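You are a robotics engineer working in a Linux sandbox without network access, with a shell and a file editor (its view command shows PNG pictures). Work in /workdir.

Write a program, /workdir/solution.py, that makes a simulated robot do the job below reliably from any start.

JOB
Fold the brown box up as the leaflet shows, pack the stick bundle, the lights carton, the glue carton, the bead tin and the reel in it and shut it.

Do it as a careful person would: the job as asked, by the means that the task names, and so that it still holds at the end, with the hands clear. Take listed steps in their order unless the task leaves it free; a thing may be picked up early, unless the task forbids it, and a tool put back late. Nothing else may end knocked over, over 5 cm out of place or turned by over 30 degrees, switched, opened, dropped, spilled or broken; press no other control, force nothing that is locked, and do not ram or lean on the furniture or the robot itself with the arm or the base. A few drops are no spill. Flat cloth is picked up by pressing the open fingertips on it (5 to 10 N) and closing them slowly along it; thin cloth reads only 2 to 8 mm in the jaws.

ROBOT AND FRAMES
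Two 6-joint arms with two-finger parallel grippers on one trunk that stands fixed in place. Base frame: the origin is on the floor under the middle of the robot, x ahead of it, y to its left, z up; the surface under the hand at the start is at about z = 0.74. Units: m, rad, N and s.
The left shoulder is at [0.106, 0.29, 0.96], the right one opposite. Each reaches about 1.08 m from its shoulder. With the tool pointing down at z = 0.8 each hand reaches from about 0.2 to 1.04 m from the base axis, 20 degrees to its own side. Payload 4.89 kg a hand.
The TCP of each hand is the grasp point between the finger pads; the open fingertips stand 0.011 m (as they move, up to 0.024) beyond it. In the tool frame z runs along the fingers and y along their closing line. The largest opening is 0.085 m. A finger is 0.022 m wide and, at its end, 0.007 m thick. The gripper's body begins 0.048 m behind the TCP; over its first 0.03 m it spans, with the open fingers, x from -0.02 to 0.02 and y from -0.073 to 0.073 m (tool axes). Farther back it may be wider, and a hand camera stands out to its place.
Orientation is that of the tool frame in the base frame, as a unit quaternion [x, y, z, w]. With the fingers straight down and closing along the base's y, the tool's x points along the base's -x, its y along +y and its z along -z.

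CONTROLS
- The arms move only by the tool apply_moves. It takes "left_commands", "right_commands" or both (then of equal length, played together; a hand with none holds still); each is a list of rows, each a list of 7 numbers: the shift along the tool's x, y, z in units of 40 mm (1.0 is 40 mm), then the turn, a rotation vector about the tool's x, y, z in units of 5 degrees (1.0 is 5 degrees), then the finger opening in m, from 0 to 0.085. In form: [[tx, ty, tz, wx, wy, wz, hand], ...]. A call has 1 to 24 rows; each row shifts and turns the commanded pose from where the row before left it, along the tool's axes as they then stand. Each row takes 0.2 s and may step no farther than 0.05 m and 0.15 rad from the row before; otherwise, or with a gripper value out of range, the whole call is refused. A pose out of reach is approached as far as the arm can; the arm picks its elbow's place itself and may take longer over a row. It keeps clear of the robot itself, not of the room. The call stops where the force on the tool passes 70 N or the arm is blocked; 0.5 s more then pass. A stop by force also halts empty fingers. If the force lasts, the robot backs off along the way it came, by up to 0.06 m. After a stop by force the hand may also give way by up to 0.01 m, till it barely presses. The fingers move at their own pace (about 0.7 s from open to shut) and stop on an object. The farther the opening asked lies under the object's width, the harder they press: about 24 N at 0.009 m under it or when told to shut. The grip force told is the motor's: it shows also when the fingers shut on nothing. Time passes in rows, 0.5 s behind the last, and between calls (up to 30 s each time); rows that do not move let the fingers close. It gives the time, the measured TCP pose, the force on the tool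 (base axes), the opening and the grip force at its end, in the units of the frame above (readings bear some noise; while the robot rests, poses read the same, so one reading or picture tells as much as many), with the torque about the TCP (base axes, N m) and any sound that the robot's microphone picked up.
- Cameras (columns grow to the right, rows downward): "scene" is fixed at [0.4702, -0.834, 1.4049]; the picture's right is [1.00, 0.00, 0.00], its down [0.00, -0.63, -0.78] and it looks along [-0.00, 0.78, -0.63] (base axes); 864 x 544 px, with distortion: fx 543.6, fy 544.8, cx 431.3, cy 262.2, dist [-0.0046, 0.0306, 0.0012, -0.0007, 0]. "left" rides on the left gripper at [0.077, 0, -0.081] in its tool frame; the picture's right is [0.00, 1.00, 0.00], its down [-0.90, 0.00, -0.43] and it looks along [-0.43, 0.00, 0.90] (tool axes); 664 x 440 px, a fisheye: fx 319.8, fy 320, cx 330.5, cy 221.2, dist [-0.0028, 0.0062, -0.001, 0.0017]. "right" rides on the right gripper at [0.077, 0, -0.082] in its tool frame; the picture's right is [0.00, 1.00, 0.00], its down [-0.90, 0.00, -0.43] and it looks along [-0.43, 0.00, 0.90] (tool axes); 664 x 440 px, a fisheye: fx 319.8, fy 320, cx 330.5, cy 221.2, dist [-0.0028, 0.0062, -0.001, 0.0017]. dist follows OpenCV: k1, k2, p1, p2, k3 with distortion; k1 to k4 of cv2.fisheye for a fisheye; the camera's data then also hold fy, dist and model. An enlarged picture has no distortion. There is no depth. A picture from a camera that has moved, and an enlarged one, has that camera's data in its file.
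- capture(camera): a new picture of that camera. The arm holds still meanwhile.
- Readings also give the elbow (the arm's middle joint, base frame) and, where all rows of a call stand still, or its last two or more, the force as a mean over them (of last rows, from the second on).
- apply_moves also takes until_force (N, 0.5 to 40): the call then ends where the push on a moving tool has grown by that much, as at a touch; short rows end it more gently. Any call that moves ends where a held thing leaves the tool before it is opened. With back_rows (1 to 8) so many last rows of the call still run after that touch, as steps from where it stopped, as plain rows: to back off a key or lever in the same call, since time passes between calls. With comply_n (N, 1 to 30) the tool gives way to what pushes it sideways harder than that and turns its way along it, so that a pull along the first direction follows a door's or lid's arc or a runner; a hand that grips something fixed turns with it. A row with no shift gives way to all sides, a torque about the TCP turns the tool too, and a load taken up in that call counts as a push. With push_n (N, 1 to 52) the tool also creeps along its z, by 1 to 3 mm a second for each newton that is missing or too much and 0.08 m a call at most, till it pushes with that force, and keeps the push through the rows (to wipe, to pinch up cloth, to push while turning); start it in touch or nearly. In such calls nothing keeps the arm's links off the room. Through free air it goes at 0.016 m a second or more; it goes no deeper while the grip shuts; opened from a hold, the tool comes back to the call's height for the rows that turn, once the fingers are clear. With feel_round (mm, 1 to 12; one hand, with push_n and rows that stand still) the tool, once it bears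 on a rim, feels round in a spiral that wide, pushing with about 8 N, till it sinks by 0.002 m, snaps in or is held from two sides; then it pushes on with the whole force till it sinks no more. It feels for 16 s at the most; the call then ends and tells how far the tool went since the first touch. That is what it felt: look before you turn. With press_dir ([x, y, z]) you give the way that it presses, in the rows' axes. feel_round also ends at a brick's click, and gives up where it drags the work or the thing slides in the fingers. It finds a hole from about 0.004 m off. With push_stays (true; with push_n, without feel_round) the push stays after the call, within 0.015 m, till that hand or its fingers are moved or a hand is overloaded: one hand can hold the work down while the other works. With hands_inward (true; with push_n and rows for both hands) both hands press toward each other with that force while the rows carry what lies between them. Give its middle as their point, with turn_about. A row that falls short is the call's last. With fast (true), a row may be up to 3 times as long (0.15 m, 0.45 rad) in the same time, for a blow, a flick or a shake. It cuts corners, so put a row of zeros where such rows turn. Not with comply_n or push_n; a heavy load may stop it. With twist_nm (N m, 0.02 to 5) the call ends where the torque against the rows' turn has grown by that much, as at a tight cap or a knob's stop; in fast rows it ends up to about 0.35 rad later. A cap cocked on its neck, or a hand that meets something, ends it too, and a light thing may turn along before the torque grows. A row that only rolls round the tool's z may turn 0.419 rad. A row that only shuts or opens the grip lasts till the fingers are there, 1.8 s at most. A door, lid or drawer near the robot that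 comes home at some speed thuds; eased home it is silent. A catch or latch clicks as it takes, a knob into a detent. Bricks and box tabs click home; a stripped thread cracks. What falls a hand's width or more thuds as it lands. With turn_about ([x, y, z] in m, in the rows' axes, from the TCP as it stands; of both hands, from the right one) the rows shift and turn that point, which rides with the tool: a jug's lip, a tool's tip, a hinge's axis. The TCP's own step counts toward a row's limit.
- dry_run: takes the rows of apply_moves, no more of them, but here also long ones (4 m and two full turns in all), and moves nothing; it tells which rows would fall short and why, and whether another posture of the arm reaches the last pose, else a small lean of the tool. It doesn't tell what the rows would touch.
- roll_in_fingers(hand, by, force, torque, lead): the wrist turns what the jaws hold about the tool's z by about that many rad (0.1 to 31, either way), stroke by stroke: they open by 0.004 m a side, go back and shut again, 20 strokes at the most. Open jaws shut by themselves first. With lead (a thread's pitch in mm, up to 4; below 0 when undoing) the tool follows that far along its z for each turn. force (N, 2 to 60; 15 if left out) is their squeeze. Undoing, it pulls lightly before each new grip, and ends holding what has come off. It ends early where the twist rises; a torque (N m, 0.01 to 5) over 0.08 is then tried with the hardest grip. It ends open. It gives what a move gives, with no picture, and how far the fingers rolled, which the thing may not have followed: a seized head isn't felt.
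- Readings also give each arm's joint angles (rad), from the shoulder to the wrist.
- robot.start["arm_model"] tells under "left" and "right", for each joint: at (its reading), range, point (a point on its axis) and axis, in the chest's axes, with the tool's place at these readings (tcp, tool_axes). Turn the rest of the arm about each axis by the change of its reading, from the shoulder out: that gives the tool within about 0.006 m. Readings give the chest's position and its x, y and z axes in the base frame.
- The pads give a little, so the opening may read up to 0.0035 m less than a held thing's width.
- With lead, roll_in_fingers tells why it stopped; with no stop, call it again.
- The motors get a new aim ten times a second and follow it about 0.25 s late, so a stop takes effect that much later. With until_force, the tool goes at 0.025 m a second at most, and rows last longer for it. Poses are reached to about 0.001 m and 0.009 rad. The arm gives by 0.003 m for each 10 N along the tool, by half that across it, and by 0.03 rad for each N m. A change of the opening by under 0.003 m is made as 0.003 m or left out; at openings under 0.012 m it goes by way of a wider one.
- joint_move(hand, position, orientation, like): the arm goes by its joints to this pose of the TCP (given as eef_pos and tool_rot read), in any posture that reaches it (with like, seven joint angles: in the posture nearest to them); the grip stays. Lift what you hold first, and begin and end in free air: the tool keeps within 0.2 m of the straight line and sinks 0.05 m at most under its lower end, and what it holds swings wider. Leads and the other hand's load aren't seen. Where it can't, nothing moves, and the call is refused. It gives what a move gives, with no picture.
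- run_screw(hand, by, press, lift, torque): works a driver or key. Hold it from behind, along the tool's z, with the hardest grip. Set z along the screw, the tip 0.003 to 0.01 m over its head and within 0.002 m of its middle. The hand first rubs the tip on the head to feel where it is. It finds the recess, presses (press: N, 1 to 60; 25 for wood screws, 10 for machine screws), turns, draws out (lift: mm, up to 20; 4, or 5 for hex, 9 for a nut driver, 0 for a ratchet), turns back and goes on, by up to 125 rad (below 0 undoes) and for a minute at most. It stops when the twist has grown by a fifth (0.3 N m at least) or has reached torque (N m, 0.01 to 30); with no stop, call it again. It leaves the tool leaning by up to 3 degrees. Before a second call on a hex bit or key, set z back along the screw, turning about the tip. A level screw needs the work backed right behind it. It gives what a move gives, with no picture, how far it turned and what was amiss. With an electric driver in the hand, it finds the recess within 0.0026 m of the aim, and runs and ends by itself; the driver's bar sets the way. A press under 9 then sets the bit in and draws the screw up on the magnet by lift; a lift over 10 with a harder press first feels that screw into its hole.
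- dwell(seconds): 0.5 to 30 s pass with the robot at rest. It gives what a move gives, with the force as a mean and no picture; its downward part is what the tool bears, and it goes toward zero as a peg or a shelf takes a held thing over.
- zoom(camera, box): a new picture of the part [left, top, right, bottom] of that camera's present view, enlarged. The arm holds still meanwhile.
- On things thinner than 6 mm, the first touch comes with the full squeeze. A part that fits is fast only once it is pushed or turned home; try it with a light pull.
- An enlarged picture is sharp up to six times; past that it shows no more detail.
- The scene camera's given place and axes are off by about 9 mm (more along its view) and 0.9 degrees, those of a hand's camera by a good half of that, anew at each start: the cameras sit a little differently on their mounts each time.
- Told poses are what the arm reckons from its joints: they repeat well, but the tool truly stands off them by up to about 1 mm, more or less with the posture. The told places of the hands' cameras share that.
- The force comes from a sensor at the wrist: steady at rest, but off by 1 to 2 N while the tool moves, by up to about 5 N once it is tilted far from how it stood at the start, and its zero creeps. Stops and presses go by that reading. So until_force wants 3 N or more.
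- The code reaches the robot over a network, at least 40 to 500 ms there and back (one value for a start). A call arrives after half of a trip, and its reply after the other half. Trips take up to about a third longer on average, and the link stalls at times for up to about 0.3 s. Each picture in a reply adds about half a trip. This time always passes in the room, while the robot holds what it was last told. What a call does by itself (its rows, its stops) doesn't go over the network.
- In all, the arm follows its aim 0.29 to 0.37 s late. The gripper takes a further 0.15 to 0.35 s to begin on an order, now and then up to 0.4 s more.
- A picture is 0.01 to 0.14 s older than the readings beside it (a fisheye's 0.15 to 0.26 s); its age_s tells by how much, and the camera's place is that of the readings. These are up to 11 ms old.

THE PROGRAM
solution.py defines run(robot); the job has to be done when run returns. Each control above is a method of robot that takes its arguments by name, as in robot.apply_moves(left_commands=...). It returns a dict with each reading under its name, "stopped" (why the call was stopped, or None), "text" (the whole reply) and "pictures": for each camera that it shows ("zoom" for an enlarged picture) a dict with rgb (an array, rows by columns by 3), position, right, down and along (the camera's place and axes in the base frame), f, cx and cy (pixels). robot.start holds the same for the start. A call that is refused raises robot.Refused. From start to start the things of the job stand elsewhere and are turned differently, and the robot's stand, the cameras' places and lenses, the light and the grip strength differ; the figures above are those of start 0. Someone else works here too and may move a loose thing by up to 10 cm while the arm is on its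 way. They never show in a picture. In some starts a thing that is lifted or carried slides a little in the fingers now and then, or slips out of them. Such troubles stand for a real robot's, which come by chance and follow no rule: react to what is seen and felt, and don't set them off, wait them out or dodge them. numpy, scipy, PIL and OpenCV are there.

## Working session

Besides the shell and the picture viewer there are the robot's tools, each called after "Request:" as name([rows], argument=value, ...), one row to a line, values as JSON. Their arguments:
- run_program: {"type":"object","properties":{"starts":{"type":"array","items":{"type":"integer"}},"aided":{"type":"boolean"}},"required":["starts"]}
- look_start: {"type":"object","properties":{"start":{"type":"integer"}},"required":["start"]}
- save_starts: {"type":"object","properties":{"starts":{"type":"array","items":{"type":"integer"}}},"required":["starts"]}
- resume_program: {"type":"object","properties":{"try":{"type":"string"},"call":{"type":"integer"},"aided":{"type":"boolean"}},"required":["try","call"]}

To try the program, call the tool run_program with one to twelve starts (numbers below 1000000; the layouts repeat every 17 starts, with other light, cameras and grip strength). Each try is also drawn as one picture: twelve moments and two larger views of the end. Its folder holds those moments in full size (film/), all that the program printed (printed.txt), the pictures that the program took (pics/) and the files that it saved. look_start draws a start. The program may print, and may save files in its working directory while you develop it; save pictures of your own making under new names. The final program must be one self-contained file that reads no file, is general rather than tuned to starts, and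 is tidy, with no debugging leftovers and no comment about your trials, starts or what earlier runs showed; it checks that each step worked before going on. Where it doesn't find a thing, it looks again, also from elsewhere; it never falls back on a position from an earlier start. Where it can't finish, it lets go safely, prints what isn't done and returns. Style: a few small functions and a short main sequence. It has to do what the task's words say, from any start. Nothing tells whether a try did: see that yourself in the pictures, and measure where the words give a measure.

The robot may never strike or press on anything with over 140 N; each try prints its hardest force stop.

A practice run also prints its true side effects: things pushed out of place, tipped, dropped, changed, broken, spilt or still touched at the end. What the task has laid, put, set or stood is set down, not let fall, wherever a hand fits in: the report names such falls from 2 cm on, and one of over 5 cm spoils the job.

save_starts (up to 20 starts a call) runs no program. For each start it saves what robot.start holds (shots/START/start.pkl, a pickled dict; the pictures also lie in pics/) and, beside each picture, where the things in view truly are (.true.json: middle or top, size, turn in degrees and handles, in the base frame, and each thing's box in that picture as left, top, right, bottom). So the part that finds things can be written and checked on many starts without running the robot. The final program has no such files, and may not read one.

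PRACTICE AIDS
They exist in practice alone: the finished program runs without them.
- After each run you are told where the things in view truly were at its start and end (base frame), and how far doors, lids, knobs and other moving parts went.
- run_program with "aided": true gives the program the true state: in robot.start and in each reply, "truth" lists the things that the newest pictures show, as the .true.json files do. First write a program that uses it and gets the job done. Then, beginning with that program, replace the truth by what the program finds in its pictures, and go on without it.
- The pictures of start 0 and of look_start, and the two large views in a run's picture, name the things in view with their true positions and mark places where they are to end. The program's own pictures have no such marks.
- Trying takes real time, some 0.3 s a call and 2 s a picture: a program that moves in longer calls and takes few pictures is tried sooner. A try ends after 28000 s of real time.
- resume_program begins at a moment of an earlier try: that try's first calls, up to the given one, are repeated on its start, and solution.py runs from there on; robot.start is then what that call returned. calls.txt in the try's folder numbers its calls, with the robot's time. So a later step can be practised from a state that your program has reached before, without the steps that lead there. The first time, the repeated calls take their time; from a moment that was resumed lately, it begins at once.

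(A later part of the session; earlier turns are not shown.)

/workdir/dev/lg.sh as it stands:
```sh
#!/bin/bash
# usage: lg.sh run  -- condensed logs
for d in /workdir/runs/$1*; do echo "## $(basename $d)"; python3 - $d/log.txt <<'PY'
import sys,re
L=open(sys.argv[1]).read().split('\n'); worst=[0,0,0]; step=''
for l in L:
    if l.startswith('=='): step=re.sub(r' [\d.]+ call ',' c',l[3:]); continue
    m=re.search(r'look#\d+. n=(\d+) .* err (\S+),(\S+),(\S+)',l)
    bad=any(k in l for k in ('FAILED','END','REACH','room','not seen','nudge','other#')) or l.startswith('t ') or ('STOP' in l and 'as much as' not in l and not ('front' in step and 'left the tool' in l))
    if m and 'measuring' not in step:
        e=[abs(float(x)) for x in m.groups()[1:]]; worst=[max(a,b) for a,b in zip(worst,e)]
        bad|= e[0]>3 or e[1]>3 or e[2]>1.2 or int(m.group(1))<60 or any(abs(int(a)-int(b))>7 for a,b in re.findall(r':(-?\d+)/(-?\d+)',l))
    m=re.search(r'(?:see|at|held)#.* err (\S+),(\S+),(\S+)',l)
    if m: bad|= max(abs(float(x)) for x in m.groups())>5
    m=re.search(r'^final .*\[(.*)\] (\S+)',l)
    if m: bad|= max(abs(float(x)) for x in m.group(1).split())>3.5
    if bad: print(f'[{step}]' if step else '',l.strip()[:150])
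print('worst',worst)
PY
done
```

Request:
run_program(starts=[113,114,115,116,117,118,119,107], aided=true)

```text
start 113: the program ran to its end; ended at 1724 s after 655 calls; force stops 0; side effects: none; picture: runs/056_start113/film.png
truly, at the start (base frame, m): brown box middle [0.834, -0.206, 0.741], turned -151.0 degrees; stick bundle middle [0.489, 0.216, 0.754], turned 39.0 degrees; brown box inside top [0.834, -0.208, 0.743], turned -151.0 degrees; lights carton middle [0.534, 0.16, 0.754], turned 39.0 degrees; glue carton middle [0.575, 0.109, 0.753], turned 39.0 degrees; bead tin middle [0.585, 0.03, 0.753], turned 39.0 degrees; reel middle [0.65, 0.083, 0.754], turned 39.0 degrees; brown box right side middle [0.74, -0.258, 0.741], turned to -0.0 degrees (shut 90.0, open 0.0); brown box right front ear middle [0.686, -0.159, 0.741], turned to -0.0 degrees (shut 90.0, open 0.0); brown box right back ear middle [0.793, -0.356, 0.741], turned to 0.0 degrees (shut 90.0, open 0.0); brown box front wall middle [0.78, -0.108, 0.741], turned to -0.0 degrees (shut 90.0, open 0.0); green picking tray middle [0.551, 0.139, 0.745], turned 39.0 degrees; brown box wall top middle [0.766, -0.082, 0.741], turned to -0.0 degrees (shut 90.0, open 0.0); brown box inner wall middle [0.752, -0.058, 0.741], turned to -0.0 degrees (shut 90.0, open 0.0); brown box back wall middle [0.887, -0.305, 0.741], turned to -0.0 degrees (shut 90.0, open 0.0); brown box left side middle [0.928, -0.155, 0.741], turned to -0.0 degrees (shut 90.0, open 0.0)
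truly, at the end (base frame, m): brown box middle [0.64, -0.121, 0.741], turned -147.0 degrees; stick bundle middle [0.671, -0.171, 0.753], turned 33.0 degrees; brown box inside top [0.641, -0.122, 0.743], turned -147.0 degrees; lights carton middle [0.596, -0.134, 0.753], turned -57.0 degrees; glue carton middle [0.647, -0.095, 0.752], turned 33.0 degrees; bead tin middle [0.668, -0.123, 0.752], turned -19.0 degrees; reel middle [0.627, -0.065, 0.753], turned -19.0 degrees; green picking tray middle [0.551, 0.139, 0.745], turned 39.0 degrees; brown box back wall middle [0.687, -0.194, 0.767], turned to 87.6 degrees (shut 90.0, open 0.0); brown box wall top middle [0.594, -0.051, 0.792], turned to 91.7 degrees (shut 90.0, open 0.0); brown box right back ear middle [0.641, -0.22, 0.767], turned to 89.4 degrees (shut 90.0, open 0.0); brown box left back ear middle [0.73, -0.162, 0.767], turned to 89.4 degrees (shut 90.0, open 0.0); brown box front wall middle [0.592, -0.048, 0.767], turned to 89.4 degrees (shut 90.0, open 0.0); brown box right front ear middle [0.55, -0.079, 0.767], turned to 89.6 degrees (shut 90.0, open 0.0); brown box inner wall middle [0.596, -0.054, 0.767], turned to 87.5 degrees (shut 90.0, open 0.0); brown box lid flap middle [0.599, -0.058, 0.766], turned to 85.6 degrees (shut 90.0, open 0.0)
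truly, parts that move: brown box right side turns from 90 (shut) to 0 (open) degrees: -0 at the start, -0 to 139.8 on the way, 89.6 at the end; brown box right front ear turns from 90 (shut) to 0 (open) degrees: -0 at the start, -10.9 to 148.1 on the way, 89.6 at the end; brown box right back ear turns from 90 (shut) to 0 (open) degrees: 0 at the start, -10.8 to 145.2 on the way, 89.4 at the end; brown box front wall turns from 90 (shut) to 0 (open) degrees: -0 at the start, -0 to 92.9 on the way, 89.4 at the end; brown box wall top turns from 90 (shut) to 0 (open) degrees: -0 at the start, -0 to 94.4 on the way, 91.7 at the end; brown box inner wall turns from 90 (shut) to 0 (open) degrees: -0 at the start, -0 to 122.6 on the way, 87.5 at the end; brown box back wall turns from 90 (shut) to 0 (open) degrees: -0 at the start, -0.1 to 90.5 on the way, 87.6 at the end; brown box left side turns from 90 (shut) to 0 (open) degrees: -0 at the start, -0 to 138.7 on the way, 89.6 at the end

start 114: the program ran to its end; ended at 1447 s after 596 calls; force stops 0; side effects: none; picture: runs/056_start114/film.png
truly, at the start (base frame, m): brown box middle [0.393, -0.272, 0.741], turned -159.0 degrees; stick bundle middle [0.462, 0.218, 0.754], turned -24.0 degrees; brown box inside top [0.393, -0.274, 0.743], turned -159.0 degrees; lights carton middle [0.433, 0.152, 0.754], turned -24.0 degrees; glue carton middle [0.406, 0.092, 0.753], turned -24.0 degrees; bead tin middle [0.34, 0.048, 0.753], turned -24.0 degrees; reel middle [0.416, 0.014, 0.754], turned -24.0 degrees; brown box left lid wing middle [0.561, -0.447, 0.741], turned to 0.0 degrees (shut 90.0, open 0.0); brown box left back ear middle [0.532, -0.339, 0.741], turned to 0.0 degrees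 (shut 90.0, open 0.0); brown box lid middle [0.47, -0.478, 0.741], turned to 0.0 degrees (shut 90.0, open 0.0); brown box leaflet middle [0.756, -0.168, 0.873], turned -93.0 degrees; green picking tray middle [0.421, 0.127, 0.745], turned -24.0 degrees; brown box lid flap middle [0.505, -0.573, 0.741], turned to 0.0 degrees (shut 90.0, open 0.0); brown box back wall middle [0.432, -0.377, 0.741], turned to -0.0 degrees (shut 90.0, open 0.0); brown box left side middle [0.493, -0.235, 0.741], turned to -0.0 degrees (shut 90.0, open 0.0); brown box right lid wing middle [0.38, -0.515, 0.741], turned to 0.0 degrees (shut 90.0, open 0.0)
truly, at the end (base frame, m): brown box middle [0.461, -0.258, 0.741], turned -159.0 degrees; stick bundle middle [0.483, -0.313, 0.753], turned 22.0 degrees; brown box inside top [0.462, -0.259, 0.743], turned -159.0 degrees; lights carton middle [0.411, -0.264, 0.753], turned -69.0 degrees; glue carton middle [0.473, -0.234, 0.752], turned 21.0 degrees; bead tin middle [0.487, -0.267, 0.752], turned -63.0 degrees; reel middle [0.46, -0.201, 0.753], turned -63.0 degrees; green picking tray middle [0.421, 0.127, 0.745], turned -24.0 degrees; brown box back wall middle [0.493, -0.339, 0.767], turned to 87.6 degrees (shut 90.0, open 0.0); brown box wall top middle [0.431, -0.18, 0.792], turned to 92.0 degrees (shut 90.0, open 0.0); brown box right back ear middle [0.442, -0.355, 0.767], turned to 89.4 degrees (shut 90.0, open 0.0); brown box left back ear middle [0.541, -0.316, 0.767], turned to 89.4 degrees (shut 90.0, open 0.0); brown box front wall middle [0.429, -0.177, 0.767], turned to 89.4 degrees (shut 90.0, open 0.0); brown box right front ear middle [0.382, -0.199, 0.767], turned to 89.6 degrees (shut 90.0, open 0.0); brown box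 inner wall middle [0.432, -0.184, 0.767], turned to 87.2 degrees (shut 90.0, open 0.0); brown box lid flap middle [0.434, -0.188, 0.766], turned to 85.6 degrees (shut 90.0, open 0.0)
truly, parts that move: brown box left lid wing turns from 90 (shut) to 0 (open) degrees: 0 at the start, 0 to 158.3 on the way, 94.1 at the end; brown box left back ear turns from 90 (shut) to 0 (open) degrees: 0 at the start, -12.2 to 146.4 on the way, 89.4 at the end; brown box lid turns from 90 (shut) to 0 (open) degrees: 0 at the start, -0.1 to 94.2 on the way, 94.2 at the end; brown box lid flap turns from 90 (shut) to 0 (open) degrees: 0 at the start, 0 to 96.7 on the way, 85.6 at the end; brown box back wall turns from 90 (shut) to 0 (open) degrees: -0 at the start, -0.1 to 90.5 on the way, 87.6 at the end; brown box left side turns from 90 (shut) to 0 (open) degrees: -0 at the start, -0 to 140.5 on the way, 89.6 at the end; brown box right lid wing turns from 90 (shut) to 0 (open) degrees: 0 at the start, 0 to 155.6 on the way, 92.6 at the end; brown box inner wall turns from 90 (shut) to 0 (open) degrees: -0 at the start, -0 to 121.4 on the way, 87.2 at the end

start 115: the program ran to its end; ended at 1425 s after 591 calls; force stops 1, the hardest at 70 N; side effects: none; picture: runs/056_start115/film.png
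truly, at the start (base frame, m): brown box middle [0.442, -0.114, 0.741], turned 154.0 degrees; stick bundle middle [0.438, 0.361, 0.754], turned -2.0 degrees; brown box inside top [0.441, -0.115, 0.743], turned 154.0 degrees; lights carton middle [0.435, 0.289, 0.754], turned -2.0 degrees; glue carton middle [0.433, 0.223, 0.753], turned -2.0 degrees; bead tin middle [0.389, 0.157, 0.753], turned -2.0 degrees; reel middle [0.473, 0.155, 0.754], turned -2.0 degrees; brown box left side middle [0.538, -0.161, 0.741], turned to -0.0 degrees (shut 90.0, open 0.0); brown box leaflet middle [0.73, -0.014, 0.873], turned -84.0 degrees; brown box left front ear middle [0.588, -0.061, 0.741], turned to -0.0 degrees (shut 90.0, open 0.0); brown box left back ear middle [0.488, -0.262, 0.741], turned to 0.0 degrees (shut 90.0, open 0.0); brown box front wall middle [0.492, -0.013, 0.741], turned to -0.0 degrees (shut 90.0, open 0.0); green picking tray middle [0.434, 0.261, 0.745], turned -2.0 degrees; brown box wall top middle [0.505, 0.013, 0.741], turned to -0.0 degrees (shut 90.0, open 0.0); brown box back wall middle [0.392, -0.215, 0.741], turned to -0.0 degrees (shut 90.0, open 0.0); brown box inner wall middle [0.517, 0.038, 0.741], turned to -0.0 degrees (shut 90.0, open 0.0)
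truly, at the end (base frame, m): brown box middle [0.518, -0.067, 0.741], turned 166.0 degrees; stick bundle middle [0.504, -0.124, 0.753], turned -14.0 degrees; brown box inside top [0.518, -0.069, 0.743], turned 166.0 degrees; lights carton middle [0.479, -0.043, 0.753], turned -104.0 degrees; glue carton middle [0.543, -0.053, 0.752], turned -14.0 degrees; bead tin middle [0.537, -0.089, 0.752], turned -75.0 degrees; reel middle [0.552, -0.018, 0.753], turned -75.0 degrees; green picking tray middle [0.434, 0.261, 0.745], turned -2.0 degrees; brown box back wall middle [0.497, -0.153, 0.767], turned to 87.7 degrees (shut 90.0, open 0.0); brown box wall top middle [0.538, 0.014, 0.792], turned to 91.9 degrees (shut 90.0, open 0.0); brown box right back ear middle [0.447, -0.136, 0.767], turned to 89.5 degrees (shut 90.0, open 0.0); brown box left back ear middle [0.55, -0.161, 0.767], turned to 89.5 degrees (shut 90.0, open 0.0); brown box front wall middle [0.539, 0.017, 0.767], turned to 89.4 degrees (shut 90.0, open 0.0); brown box right front ear middle [0.487, 0.026, 0.767], turned to 89.6 degrees (shut 90.0, open 0.0); brown box inner wall middle [0.537, 0.01, 0.767], turned to 87.3 degrees (shut 90.0, open 0.0); brown box lid flap middle [0.536, 0.006, 0.766], turned to 85.4 degrees (shut 90.0, open 0.0)
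truly, parts that move: brown box left side turns from 90 (shut) to 0 (open) degrees: -0 at the start, -0 to 141.1 on the way, 89.6 at the end; brown box left front ear turns from 90 (shut) to 0 (open) degrees: -0 at the start, -13.4 to 147.6 on the way, 89.6 at the end; brown box left back ear turns from 90 (shut) to 0 (open) degrees: 0 at the start, -13.4 to 146.8 on the way, 89.5 at the end; brown box front wall turns from 90 (shut) to 0 (open) degrees: -0 at the start, -0 to 92.6 on the way, 89.4 at the end; brown box wall top turns from 90 (shut) to 0 (open) degrees: -0 at the start, -0 to 94.8 on the way, 91.9 at the end; brown box back wall turns from 90 (shut) to 0 (open) degrees: -0 at the start, -0 to 90.5 on the way, 87.7 at the end; brown box inner wall turns from 90 (shut) to 0 (open) degrees: -0 at the start, -0 to 120.7 on the way, 87.3 at the end; brown box lid flap turns from 90 (shut) to 0 (open) degrees: 0 at the start, 0 to 96.8 on the way, 85.4 at the end

start 116: the program ran to its end; ended at 1361 s after 512 calls; force stops 0; side effects: none; picture: runs/056_start116/film.png
truly, at the start (base frame, m): brown box middle [0.475, -0.282, 0.741], turned -179.0 degrees; stick bundle middle [0.429, 0.234, 0.754], turned 40.0 degrees; brown box inside top [0.475, -0.284, 0.743], turned -179.0 degrees; lights carton middle [0.476, 0.179, 0.754], turned 40.0 degrees; glue carton middle [0.518, 0.129, 0.753], turned 40.0 degrees; bead tin middle [0.529, 0.05, 0.753], turned 40.0 degrees; reel middle [0.593, 0.104, 0.754], turned 40.0 degrees; green picking tray middle [0.494, 0.158, 0.745], turned 40.0 degrees; brown box left side middle [0.582, -0.279, 0.741], turned to -0.0 degrees (shut 90.0, open 0.0); brown box left front ear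 middle [0.579, -0.167, 0.741], turned to -0.0 degrees (shut 90.0, open 0.0); brown box leaflet middle [0.854, -0.204, 0.873], turned -100.0 degrees; brown box front wall middle [0.472, -0.17, 0.741], turned to -0.0 degrees (shut 90.0, open 0.0); brown box wall top middle [0.471, -0.141, 0.741], turned to -0.0 degrees (shut 90.0, open 0.0); brown box left back ear middle [0.584, -0.391, 0.741], turned to 0.0 degrees (shut 90.0, open 0.0); brown box inner wall middle [0.47, -0.112, 0.741], turned to -0.0 degrees (shut 90.0, open 0.0); brown box back wall middle [0.477, -0.394, 0.741], turned to -0.0 degrees (shut 90.0, open 0.0)
truly, at the end (base frame, m): brown box middle [0.539, -0.248, 0.741], turned 179.0 degrees; stick bundle middle [0.538, -0.308, 0.753], turned -1.0 degrees; brown box inside top [0.539, -0.249, 0.743], turned 179.0 degrees; lights carton middle [0.492, -0.235, 0.753], turned 89.0 degrees; glue carton middle [0.56, -0.231, 0.752], turned -1.0 degrees; bead tin middle [0.563, -0.265, 0.752], turned -21.0 degrees; reel middle [0.562, -0.192, 0.753], turned -52.0 degrees; green picking tray middle [0.494, 0.158, 0.745], turned 40.0 degrees; brown box back wall middle [0.537, -0.335, 0.767], turned to 87.7 degrees (shut 90.0, open 0.0); brown box wall top middle [0.541, -0.164, 0.792], turned to 92.6 degrees (shut 90.0, open 0.0); brown box right back ear middle [0.484, -0.33, 0.767], turned to 89.4 degrees (shut 90.0, open 0.0); brown box left back ear middle [0.59, -0.332, 0.767], turned to 89.4 degrees (shut 90.0, open 0.0); brown box front wall middle [0.541, -0.161, 0.767], turned to 89.5 degrees (shut 90.0, open 0.0); brown box right front ear middle [0.488, -0.163, 0.767], turned to 89.6 degrees (shut 90.0, open 0.0); brown box inner wall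 middle [0.541, -0.168, 0.767], turned to 86.6 degrees (shut 90.0, open 0.0); brown box lid flap middle [0.541, -0.172, 0.766], turned to 85.6 degrees (shut 90.0, open 0.0)
truly, parts that move: brown box left side turns from 90 (shut) to 0 (open) degrees: -0 at the start, -0 to 140.8 on the way, 89.6 at the end; brown box left front ear turns from 90 (shut) to 0 (open) degrees: -0 at the start, -12.9 to 148.6 on the way, 89.6 at the end; brown box front wall turns from 90 (shut) to 0 (open) degrees: -0 at the start, -0 to 92.6 on the way, 89.5 at the end; brown box wall top turns from 90 (shut) to 0 (open) degrees: -0 at the start, -0 to 94.9 on the way, 92.6 at the end; brown box left back ear turns from 90 (shut) to 0 (open) degrees: 0 at the start, -12.9 to 147.3 on the way, 89.4 at the end; brown box inner wall turns from 90 (shut) to 0 (open) degrees: -0 at the start, -0 to 121 on the way, 86.6 at the end; brown box back wall turns from 90 (shut) to 0 (open) degrees: -0 at the start, -0.2 to 90.5 on the way, 87.7 at the end; brown box lid flap turns from 90 (shut) to 0 (open) degrees: 0 at the start, 0 to 98.9 on the way, 85.6 at the end

start 117: the program ran to its end; ended at 1447 s after 545 calls; force stops 0; side effects: none; picture: runs/056_start117/film.png
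truly, at the start (base frame, m): brown box middle [0.567, -0.274, 0.741], turned -173.0 degrees; stick bundle middle [0.64, 0.289, 0.754], turned 1.0 degrees; brown box inside top [0.568, -0.276, 0.743], turned -173.0 degrees; lights carton middle [0.641, 0.217, 0.754], turned 1.0 degrees; glue carton middle [0.641, 0.151, 0.753], turned 1.0 degrees; bead tin middle [0.6, 0.083, 0.753], turned 1.0 degrees; reel middle [0.684, 0.084, 0.754], turned 1.0 degrees; brown box leaflet middle [0.855, -0.249, 0.873], turned -84.0 degrees; brown box left side middle [0.674, -0.261, 0.741], turned to -0.0 degrees (shut 90.0, open 0.0); brown box left front ear middle [0.659, -0.149, 0.741], turned to -0.0 degrees (shut 90.0, open 0.0); brown box left back ear middle [0.688, -0.372, 0.741], turned to 0.0 degrees (shut 90.0, open 0.0); green picking tray middle [0.641, 0.189, 0.745], turned 1.0 degrees; brown box front wall middle [0.553, -0.163, 0.741], turned to -0.0 degrees (shut 90.0, open 0.0); brown box back wall middle [0.582, -0.386, 0.741], turned to -0.0 degrees (shut 90.0, open 0.0); brown box wall top middle [0.55, -0.134, 0.741], turned to -0.0 degrees (shut 90.0, open 0.0); brown box inner wall middle [0.546, -0.106, 0.741], turned to -0.0 degrees (shut 90.0, open 0.0)
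truly, at the end (base frame, m): brown box middle [0.558, -0.235, 0.741], turned -171.0 degrees; stick bundle middle [0.567, -0.293, 0.753], turned 9.0 degrees; brown box inside top [0.558, -0.236, 0.743], turned -171.0 degrees; lights carton middle [0.513, -0.23, 0.753], turned -81.0 degrees; glue carton middle [0.574, -0.214, 0.752], turned 8.0 degrees; bead tin middle [0.581, -0.25, 0.752], turned -50.0 degrees; reel middle [0.57, -0.18, 0.753], turned -72.0 degrees; brown box back wall middle [0.571, -0.321, 0.767], turned to 87.7 degrees (shut 90.0, open 0.0); brown box wall top middle [0.546, -0.152, 0.792], turned to 91.9 degrees (shut 90.0, open 0.0); brown box right back ear middle [0.518, -0.325, 0.767], turned to 89.4 degrees (shut 90.0, open 0.0); brown box left back ear middle [0.623, -0.309, 0.767], turned to 89.4 degrees (shut 90.0, open 0.0); brown box front wall middle [0.545, -0.149, 0.767], turned to 89.4 degrees (shut 90.0, open 0.0); brown box right front ear middle [0.494, -0.16, 0.767], turned to 89.6 degrees (shut 90.0, open 0.0); brown box inner wall middle [0.546, -0.156, 0.767], turned to 87.3 degrees (shut 90.0, open 0.0); brown box lid flap middle [0.547, -0.16, 0.766], turned to 85.6 degrees (shut 90.0, open 0.0); green picking tray middle [0.641, 0.189, 0.745], turned 1.0 degrees
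truly, parts that move: brown box left side turns from 90 (shut) to 0 (open) degrees: -0 at the start, -0 to 141.2 on the way, 89.6 at the end; brown box left front ear turns from 90 (shut) to 0 (open) degrees: -0 at the start, -13.7 to 144.1 on the way, 89.6 at the end; brown box left back ear turns from 90 (shut) to 0 (open) degrees: 0 at the start, -13.7 to 144.7 on the way, 89.4 at the end; brown box front wall turns from 90 (shut) to 0 (open) degrees: -0 at the start, -0 to 92.4 on the way, 89.4 at the end; brown box back wall turns from 90 (shut) to 0 (open) degrees: -0 at the start, -0.2 to 90.5 on the way, 87.7 at the end; brown box wall top turns from 90 (shut) to 0 (open) degrees: -0 at the start, -0 to 94.6 on the way, 91.9 at the end; brown box inner wall turns from 90 (shut) to 0 (open) degrees: -0 at the start, -0 to 121 on the way, 87.3 at the end; brown box lid flap turns from 90 (shut) to 0 (open) degrees: 0 at the start, 0 to 96.7 on the way, 85.6 at the end

start 118: the program ran to its end; ended at 1446 s after 574 calls; force stops 0; side effects: none; picture: runs/056_start118/film.png
truly, at the start (base frame, m): brown box middle [0.402, -0.059, 0.741], turned 160.0 degrees; stick bundle middle [0.598, 0.368, 0.754], turned -7.0 degrees; brown box inside top [0.401, -0.06, 0.743], turned 160.0 degrees; lights carton middle [0.59, 0.296, 0.754], turned -7.0 degrees; glue carton middle [0.582, 0.231, 0.753], turned -7.0 degrees; bead tin middle [0.533, 0.169, 0.753], turned -7.0 degrees; reel middle [0.616, 0.159, 0.754], turned -7.0 degrees; brown box leaflet middle [0.707, -0.134, 0.873], turned -81.0 degrees; brown box left side middle [0.502, -0.096, 0.741], turned to -0.0 degrees (shut 90.0, open 0.0); brown box left front ear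 middle [0.541, 0.01, 0.741], turned to -0.0 degrees (shut 90.0, open 0.0); green picking tray middle [0.587, 0.268, 0.745], turned -7.0 degrees; brown box left back ear middle [0.463, -0.201, 0.741], turned to 0.0 degrees (shut 90.0, open 0.0); brown box front wall middle [0.441, 0.047, 0.741], turned to -0.0 degrees (shut 90.0, open 0.0); brown box wall top middle [0.451, 0.074, 0.741], turned to -0.0 degrees (shut 90.0, open 0.0); brown box back wall middle [0.363, -0.164, 0.741], turned to -0.0 degrees (shut 90.0, open 0.0); brown box left lid wing middle [0.415, -0.301, 0.741], turned to 0.0 degrees (shut 90.0, open 0.0)
truly, at the end (base frame, m): brown box middle [0.447, -0.05, 0.741], turned -177.0 degrees; stick bundle middle [0.45, -0.11, 0.753], turned 4.0 degrees; brown box inside top [0.447, -0.052, 0.743], turned -177.0 degrees; lights carton middle [0.399, -0.042, 0.753], turned -87.0 degrees; glue carton middle [0.465, -0.032, 0.752], turned 3.0 degrees; bead tin middle [0.469, -0.066, 0.752], turned -63.0 degrees; reel middle [0.463, 0.004, 0.753], turned -63.0 degrees; brown box back wall middle [0.452, -0.138, 0.767], turned to 87.6 degrees (shut 90.0, open 0.0); brown box wall top middle [0.442, 0.033, 0.792], turned to 91.9 degrees (shut 90.0, open 0.0); brown box right back ear middle [0.399, -0.136, 0.767], turned to 89.4 degrees (shut 90.0, open 0.0); brown box left back ear middle [0.505, -0.13, 0.767], turned to 89.4 degrees (shut 90.0, open 0.0); brown box front wall middle [0.442, 0.037, 0.767], turned to 89.4 degrees (shut 90.0, open 0.0); green picking tray middle [0.587, 0.268, 0.745], turned -7.0 degrees; brown box right front ear middle [0.39, 0.03, 0.767], turned to 89.6 degrees (shut 90.0, open 0.0); brown box inner wall middle [0.442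, 0.03, 0.767], turned to 87.3 degrees (shut 90.0, open 0.0); brown box lid flap middle [0.443, 0.025, 0.767], turned to 85.7 degrees (shut 90.0, open 0.0)
truly, parts that move: brown box left side turns from 90 (shut) to 0 (open) degrees: -0 at the start, -0 to 141.3 on the way, 89.6 at the end; brown box left front ear turns from 90 (shut) to 0 (open) degrees: -0 at the start, -13.8 to 146 on the way, 89.6 at the end; brown box left back ear turns from 90 (shut) to 0 (open) degrees: 0 at the start, -13.8 to 145.3 on the way, 89.4 at the end; brown box front wall turns from 90 (shut) to 0 (open) degrees: -0 at the start, -0 to 93 on the way, 89.4 at the end; brown box wall top turns from 90 (shut) to 0 (open) degrees: -0 at the start, -0 to 94.7 on the way, 91.9 at the end; brown box back wall turns from 90 (shut) to 0 (open) degrees: -0 at the start, -0 to 90.5 on the way, 87.6 at the end; brown box left lid wing turns from 90 (shut) to 0 (open) degrees: 0 at the start, -0.2 to 158.5 on the way, 94.3 at the end; brown box lid flap turns from 90 (shut) to 0 (open) degrees: 0 at the start, 0 to 100 on the way, 85.7 at the end

start 119: the program ran to its end; ended at 1612 s after 726 calls; force stops 0; side effects: none; picture: runs/056_start119/film.png
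truly, at the start (base frame, m): brown box middle [0.443, -0.121, 0.741], turned 157.0 degrees; stick bundle middle [0.672, 0.264, 0.754], turned -102.0 degrees; brown box inside top [0.443, -0.123, 0.743], turned 157.0 degrees; lights carton middle [0.602, 0.279, 0.754], turned -102.0 degrees; glue carton middle [0.537, 0.292, 0.753], turned -102.0 degrees; bead tin middle [0.48, 0.347, 0.753], turned -102.0 degrees; reel middle [0.463, 0.265, 0.754], turned -102.0 degrees; brown box left front ear middle [0.586, -0.06, 0.741], turned to -0.0 degrees (shut 90.0, open 0.0); brown box wall top middle [0.498, 0.009, 0.741], turned to -0.0 degrees (shut 90.0, open 0.0); brown box inner wall middle [0.51, 0.035, 0.741], turned to -0.0 degrees (shut 90.0, open 0.0); brown box front wall middle [0.487, -0.018, 0.741], turned to -0.0 degrees (shut 90.0, open 0.0); brown box leaflet middle [0.786, -0.112, 0.873], turned -75.0 degrees; brown box left side middle [0.542, -0.163, 0.741], turned to -0.0 degrees (shut 90.0, open 0.0); brown box right front ear middle [0.389, 0.024, 0.741], turned to -0.0 degrees (shut 90.0, open 0.0); brown box right side middle [0.345, -0.08, 0.741], turned to -0.0 degrees (shut 90.0, open 0.0); green picking tray middle [0.574, 0.285, 0.745], turned -102.0 degrees
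truly, at the end (base frame, m): brown box middle [0.546, -0.1, 0.741], turned 157.0 degrees; stick bundle middle [0.522, -0.155, 0.753], turned 157.0 degrees; brown box inside top [0.545, -0.101, 0.743], turned 157.0 degrees; lights carton middle [0.508, -0.071, 0.753], turned -113.0 degrees; glue carton middle [0.572, -0.09, 0.752], turned 157.0 degrees; bead tin middle [0.558, -0.125, 0.752], turned 146.0 degrees; reel middle [0.584, -0.059, 0.753], turned 146.0 degrees; green picking tray middle [0.583, 0.277, 0.745], turned -101.0 degrees; brown box back wall middle [0.512, -0.181, 0.767], turned to 87.7 degrees (shut 90.0, open 0.0); brown box wall top middle [0.578, -0.023, 0.792], turned to 92.3 degrees (shut 90.0, open 0.0); brown box right back ear middle [0.465, -0.156, 0.767], turned to 89.5 degrees (shut 90.0, open 0.0); brown box left back ear middle [0.563, -0.197, 0.767], turned to 89.5 degrees (shut 90.0, open 0.0); brown box front wall middle [0.579, -0.02, 0.767], turned to 89.5 degrees (shut 90.0, open 0.0); brown box right front ear middle [0.529, -0.003, 0.767], turned to 89.6 degrees (shut 90.0, open 0.0); brown box inner wall middle [0.576, -0.026, 0.767], turned to 86.9 degrees (shut 90.0, open 0.0); brown box lid flap middle [0.575, -0.03, 0.766], turned to 85.4 degrees (shut 90.0, open 0.0)
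truly, parts that move: brown box left front ear turns from 90 (shut) to 0 (open) degrees: -0 at the start, -9.2 to 145.4 on the way, 89.6 at the end; brown box wall top turns from 90 (shut) to 0 (open) degrees: -0 at the start, -0 to 95.1 on the way, 92.3 at the end; brown box inner wall turns from 90 (shut) to 0 (open) degrees: -0 at the start, -0 to 121.3 on the way, 86.9 at the end; brown box front wall turns from 90 (shut) to 0 (open) degrees: -0 at the start, -0 to 93 on the way, 89.5 at the end; brown box left side turns from 90 (shut) to 0 (open) degrees: -0 at the start, -0 to 139 on the way, 89.6 at the end; brown box right front ear turns from 90 (shut) to 0 (open) degrees: -0 at the start, -14.2 to 147.3 on the way, 89.6 at the end; brown box right side turns from 90 (shut) to 0 (open) degrees: -0 at the start, -0 to 141.4 on the way, 89.6 at the end; brown box lid flap turns from 90 (shut) to 0 (open) degrees: 0 at the start, 0 to 96.8 on the way, 85.4 at the end

start 107: the program ran to its end; ended at 1352 s after 563 calls; force stops 0; side effects: none; picture: runs/056_start107/film.png
truly, at the start (base frame, m): brown box middle [0.419, -0.325, 0.741], turned -172.0 degrees; stick bundle middle [0.511, 0.042, 0.754], turned -147.0 degrees; brown box inside top [0.419, -0.327, 0.743], turned -172.0 degrees; lights carton middle [0.473, 0.102, 0.754], turned -147.0 degrees; glue carton middle [0.437, 0.158, 0.753], turned -147.0 degrees; bead tin middle [0.437, 0.237, 0.753], turned -147.0 degrees; reel middle [0.366, 0.192, 0.754], turned -147.0 degrees; green picking tray middle [0.458, 0.126, 0.745], turned -147.0 degrees; brown box leaflet middle [0.782, -0.178, 0.873], turned -103.0 degrees; brown box left side middle [0.525,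 -0.311, 0.741], turned to -0.0 degrees (shut 90.0, open 0.0); brown box left back ear middle [0.54, -0.421, 0.741], turned to 0.0 degrees (shut 90.0, open 0.0); brown box left front ear middle [0.509, -0.199, 0.741], turned to -0.0 degrees (shut 90.0, open 0.0); brown box left lid wing middle [0.545, -0.533, 0.741], turned to 0.0 degrees (shut 90.0, open 0.0); brown box back wall middle [0.434, -0.436, 0.741], turned to -0.0 degrees (shut 90.0, open 0.0); brown box front wall middle [0.403, -0.214, 0.741], turned to -0.0 degrees (shut 90.0, open 0.0); brown box wall top middle [0.399, -0.185, 0.741], turned to -0.0 degrees (shut 90.0, open 0.0)
truly, at the end (base frame, m): brown box middle [0.521, -0.258, 0.741], turned -175.0 degrees; stick bundle middle [0.525, -0.319, 0.753], turned -175.0 degrees; brown box inside top [0.521, -0.259, 0.743], turned -175.0 degrees; lights carton middle [0.476, -0.253, 0.753], turned 96.0 degrees; glue carton middle [0.54, -0.24, 0.752], turned -175.0 degrees; bead tin middle [0.544, -0.276, 0.752], turned 128.0 degrees; reel middle [0.536, -0.205, 0.753], turned 128.0 degrees; green picking tray middle [0.458, 0.126, 0.745], turned -147.0 degrees; brown box back wall middle [0.528, -0.345, 0.767], turned to 87.6 degrees (shut 90.0, open 0.0); brown box wall top middle [0.514, -0.175, 0.792], turned to 92.2 degrees (shut 90.0, open 0.0); brown box right back ear middle [0.475, -0.345, 0.767], turned to 89.4 degrees (shut 90.0, open 0.0); brown box left back ear middle [0.58, -0.337, 0.767], turned to 89.4 degrees (shut 90.0, open 0.0); brown box front wall middle [0.513, -0.171, 0.767], turned to 89.5 degrees (shut 90.0, open 0.0); brown box right front ear middle [0.462, -0.179, 0.767], turned to 89.6 degrees (shut 90.0, open 0.0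); brown box inner wall middle [0.514, -0.178, 0.767], turned to 87.0 degrees (shut 90.0, open 0.0); brown box lid flap middle [0.514, -0.183, 0.767], turned to 85.8 degrees (shut 90.0, open 0.0)
truly, parts that move: brown box left side turns from 90 (shut) to 0 (open) degrees: -0 at the start, -0 to 140.2 on the way, 89.5 at the end; brown box left back ear turns from 90 (shut) to 0 (open) degrees: 0 at the start, -11.6 to 144.8 on the way, 89.4 at the end; brown box left front ear turns from 90 (shut) to 0 (open) degrees: -0 at the start, -11.6 to 147.2 on the way, 89.6 at the end; brown box left lid wing turns from 90 (shut) to 0 (open) degrees: 0 at the start, 0 to 156.9 on the way, 93.4 at the end; brown box back wall turns from 90 (shut) to 0 (open) degrees: -0 at the start, -0 to 90.5 on the way, 87.6 at the end; brown box front wall turns from 90 (shut) to 0 (open) degrees: -0 at the start, -0 to 92.7 on the way, 89.5 at the end; brown box wall top turns from 90 (shut) to 0 (open) degrees: -0 at the start, -0 to 94.4 on the way, 92.2 at the end; brown box lid flap turns from 90 (shut) to 0 (open) degrees: 0 at the start, 0 to 99.4 on the way, 85.8 at the end
```

```bash
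cd /workdir; dev/lg.sh 056 | cut -c1-170
```

```text
## 056_start107
[folding ('side', -1) c72] room ('side', -1) -50 -> [ 474. -289.] 8 15
[folding back c251] room back 50 -> [ 478. -299.] 8 50
[folding ('wing', 1) c276] room ('wing', 1) -21 -> [ 510. -245.] 9 13
[packing the lights carton c422] at#53 lights carton 0.55 551,96,-103 err -9.8,27.9,-1.0 yaw -41 tilt 0
[packing the lights carton c422] FAILED the lights carton was no longer where it had been seen
[shutting the lid c534] t 1352.3
worst [1.9, 2.1, 0.6]
## 056_start113
[measuring the box c10] room ('side', 1) -35 -> [ 765. -174.] 29 19
[folding ('side', -1) c88] room ('side', -1) -12 -> [ 793. -152.] 28 20
[folding ('ear', 1, -1) c165] room ('ear', 1, -1) -39 -> [ 736. -214.] 29 26
[folding back c273] room back -55 -> [702. -89.] 28 16
[folding ('wing', 1) c315] room ('wing', 1) -14 -> [699. -80.] 28 6
[folding ('wing', -1) c371] room ('wing', -1) -52 -> [749. -33.] 27 2
[making room c460] room finish -24 -> [706. -97.] 24 16
[packing the lights carton c536] not seen #60 lights carton 0.48 (array([534., 160., 754.]), 0)
[packing the reel c603] look#81r n=160 640,-121,33.0 err 0.9,3.2,-0.1
[shutting the lid c625] STOP stopped in row 6 (right hand): the held thing left the tool; the commanded pose is now the measured one
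[shutting the lid c625] t 1723.1
worst [2.1, 3.2, 0.5]
## 056_start114
[folding ('side', -1) c73] room ('side', -1) -58 -> [ 487. -269.] 20 17
[folding ('ear', 1, -1) c167] room ('ear', 1, -1) -21 -> [ 451. -265.] 21 15
[folding back c283] room back 24 -> [ 458. -269.] 21 24
[folding ('wing', 1) c307] room ('wing', 1) -14 -> [ 462. -247.] 21 4
[folding ('wing', -1) c351] FAILED ('wing', -1) stands at only 9 degrees
[shutting the lid c567] t 1447.2
worst [1.1, 2.2, 0.4]
## 056_start115
[folding ('ear', -1, -1) c119] room ('ear', -1, -1) -6 -> [ 488. -123.] -1 44
[folding ('ear', -1, -1) c119] STOP stopped in row 4 (right hand): the force on the tool passed its limit at 70 N (the readings are from after the stop); the commanded po
[folding ('ear', -1, -1) c119] FAILED a move was stopped: stopped in row 4 (right hand): the force on the tool passed its limit at 70 N (the readings are from after the s
[folding ('ear', 1, 1) c178] room ('ear', 1, 1) 3 -> [ 488. -128.] -2 18
[folding back c291] room back 52 -> [ 490. -129.] -13 52
[folding ('wing', -1) c348] room ('wing', -1) -28 -> [522. -85.] -13 14
[packing the stick bundle c451] look#52r n=220 520,-68,-13.9 err 1.8,3.2,-0.2
[packing the lights carton c473] not seen #55 lights carton 0.43 (array([435., 289., 754.]), 0)
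[packing the lights carton c473] look#58r n=252 520,-68,-13.9 err 1.9,3.4,-0.2 inner:90/86
[packing the reel c540] look#76r n=253 520,-68,-13.9 err 2.0,3.2,-0.2 inner:90/86
[shutting the lid c562] look#79r n=152 522,-65,-14.5 err 2.9,3.2,-0.8 e--:85/90 flap:90/85
[shutting the lid c562] t 1425.1
worst [2.9, 3.4, 0.8]
## 056_start116
[folding back c226] room back 71 -> [ 486. -288.] 2 71
[folding ('wing', 1) c250] room ('wing', 1) -8 -> [ 534. -238.] 2 17
[shutting the lid c483] t 1360.8
worst [2.2, 1.6, 0.6]
## 056_start117
[folding ('side', -1) c72] FAILED ('side', -1) stands at only 0 degrees
[folding back c258] room back 56 -> [ 549. -232.] 8 76
[folding ('wing', 1) c297] room ('wing', 1) -1 -> [ 557. -227.] 8 19
[packing the lights carton c427] not seen #53 lights carton 0.49 (array([641., 217., 754.]), 0)
[shutting the lid c516] t 1446.7
worst [1.9, 1.8, 0.8]
## 056_start118
[folding ('ear', -1, -1) c118] room ('ear', -1, -1) -3 -> [413. -64.] 15 30
[folding ('ear', -1, -1) c118] REACH ["right hand out of reach, approached as far as the arm can: row 16 (row 16: the arm would meet the robot's body; short by 0.005 m an
[folding ('ear', -1, -1) c118] FAILED a pose was out of the arm's reach
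[folding ('ear', -1, -1) c149] look#22r n=213 411,-63,-14.0 err -1.1,-1.1,-0.1 e--:0/23
[folding ('ear', -1, -1) c149] room ('ear', -1, -1) -18 -> [445. -92.] 11 21
[folding ('ear', -1, -1) c149] look#23r n=227 438,-86,-2.9 err -1.5,-1.0,-0.1 e--:0/23
[folding ('ear', -1, -1) c149] look#24r n=230 445,-90,2.8 err -1.6,-0.6,-0.1 e--:0/23
[folding ('ear', -1, -1) c149] look#25r n=191 446,-90,2.8 err -1.4,-0.7,-0.2 e--:0/23
[folding back c298] room back 46 -> [451. -93.] 3 46
[folding ('wing', 1) c323] room ('wing', 1) 4 -> [438. -24.] 3 20
[folding ('wing', 1) c323] look#38r n=166 441,-52,3.6 err -3.8,-0.7,0.4 w+:94/95
[shutting the lid c545] t 1446.0
worst [3.8, 1.8, 0.4]
## 056_start119
[folding ('ear', -1, -1) c118] room ('ear', -1, -1) -11 -> [ 492. -141.] -23 19
[folding back c242] room back 11 -> [546. -89.] -22 15
[folding ('wing', -1) c325] look#37r n=178 543,-101,-23.2 err 0.2,0.4,-0.4 base:24/33
[folding ('wing', -1) c325] look#38r n=200 544,-102,-22.9 err 0.3,0.2,-0.3 w-:95/94 base:23/33
[packing the stick bundle c391] STOP stopped in row 8 (left hand): the held thing left the tool; the commanded pose is now the measured one
[packing the stick bundle c391] FAILED a move was stopped: stopped in row 8 (left hand): the held thing left the tool; the commanded pose is now the measured one
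[packing the stick bundle c409] not seen #50 stick bundle 0.49 (array([625., 168., 759.]), 9)
[packing the stick bundle c409] not seen #52 stick bundle 0.42 (array([625., 168., 759.]), 9)
[packing the stick bundle c409] not seen #54 stick bundle 0.51 (array([625., 168., 759.]), 9)
[packing the stick bundle c409] not seen #56 stick bundle 0.54 (array([625., 168., 759.]), 9)
[packing the stick bundle c409] not seen #58 stick bundle 0.54 (array([625., 168., 759.]), 9)
[packing the stick bundle c409] not seen #60 stick bundle 0.38 (array([625., 168., 759.]), 9)
[packing the stick bundle c409] other#60 reel 0.65 652,202,0 err 189.5,-63.4,-1.0 yaw 12 tilt 0
[packing the stick bundle c409] not seen #62 stick bundle 0.38 (array([625., 168., 759.]), 9)
[packing the stick bundle c409] FAILED the stick bundle was not to be seen
[packing the stick bundle c461] not seen #65 stick bundle 0.51 (array([625., 168., 759.]), 9)
[packing the stick bundle c461] not seen #67 stick bundle 0.39 (array([625., 168., 759.]), 9)
[packing the stick bundle c461] not seen #69 stick bundle 0.54 (array([625., 168., 759.]), 9)
[packing the stick bundle c461] not seen #71 stick bundle 0.49 (array([625., 168., 759.]), 9)
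[packing the stick bundle c461] see#73 stick bundle 0.55 471,304,75 err 93.2,182.8,-6.0 yaw 25 tilt 9
[packing the stick bundle c461] see#74 stick bundle 0.67 629,165,44 err 1.0,-4.7,-6.0 yaw -6 tilt 9
[packing the stick bundle c461] see#75 stick bundle 0.70 626,167,51 err -0.1,-0.9,-6.0 yaw 1 tilt 9
[packing the stick bundle c461] at#76 stick bundle 0.92 625,167,50 err -0.9,-0.8,-6.0 yaw 0 tilt 9
[packing the stick bundle c461] STOP stopped in row 6 (left hand): the held thing left the tool; the commanded pose is now the measured one
[packing the stick bundle c461] FAILED a move was stopped: stopped in row 6 (left hand): the held thing left the tool; the commanded pose is now the measured one
[packing the stick bundle c513] not seen #79 stick bundle 0.51 (array([628., 170., 759.]), 10)
[packing the stick bundle c513] not seen #81 stick bundle 0.38 (array([628., 170., 759.]), 10)
[packing the stick bundle c513] not seen #83 stick bundle 0.54 (array([628., 170., 759.]), 10)
[packing the stick bundle c513] not seen #85 stick bundle 0.52 (array([628., 170., 759.]), 10)
[packing the stick bundle c513] not seen #87 stick bundle 0.52 (array([628., 170., 759.]), 10)
[packing the stick bundle c513] not seen #89 stick bundle 0.39 (array([628., 170., 759.]), 10)
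[packing the stick bundle c513] not seen #91 stick bundle 0.43 (array([628., 170., 759.]), 10)
[packing the stick bundle c513] FAILED the stick bundle was not to be seen
[packing the stick bundle c565] not seen #94 stick bundle 0.50 (array([628., 170., 759.]), 10)
[packing the stick bundle c565] not seen #96 stick bundle 0.39 (array([628., 170., 759.]), 10)
[packing the stick bundle c565] see#98 stick bundle 0.57 628,172,48 err 2.0,1.2,-6.0 yaw -1 tilt 10
[packing the stick bundle c565] see#99 stick bundle 0.65 627,171,50 err -0.0,1.2,-6.0 yaw 1 tilt 10
[packing the stick bundle c565] at#100 stick bundle 0.78 626,171,51 err -0.2,2.3,-6.0 yaw 2 tilt 10
[shutting the lid c697] t 1611.8
worst [1.6, 1.9, 0.4]
```

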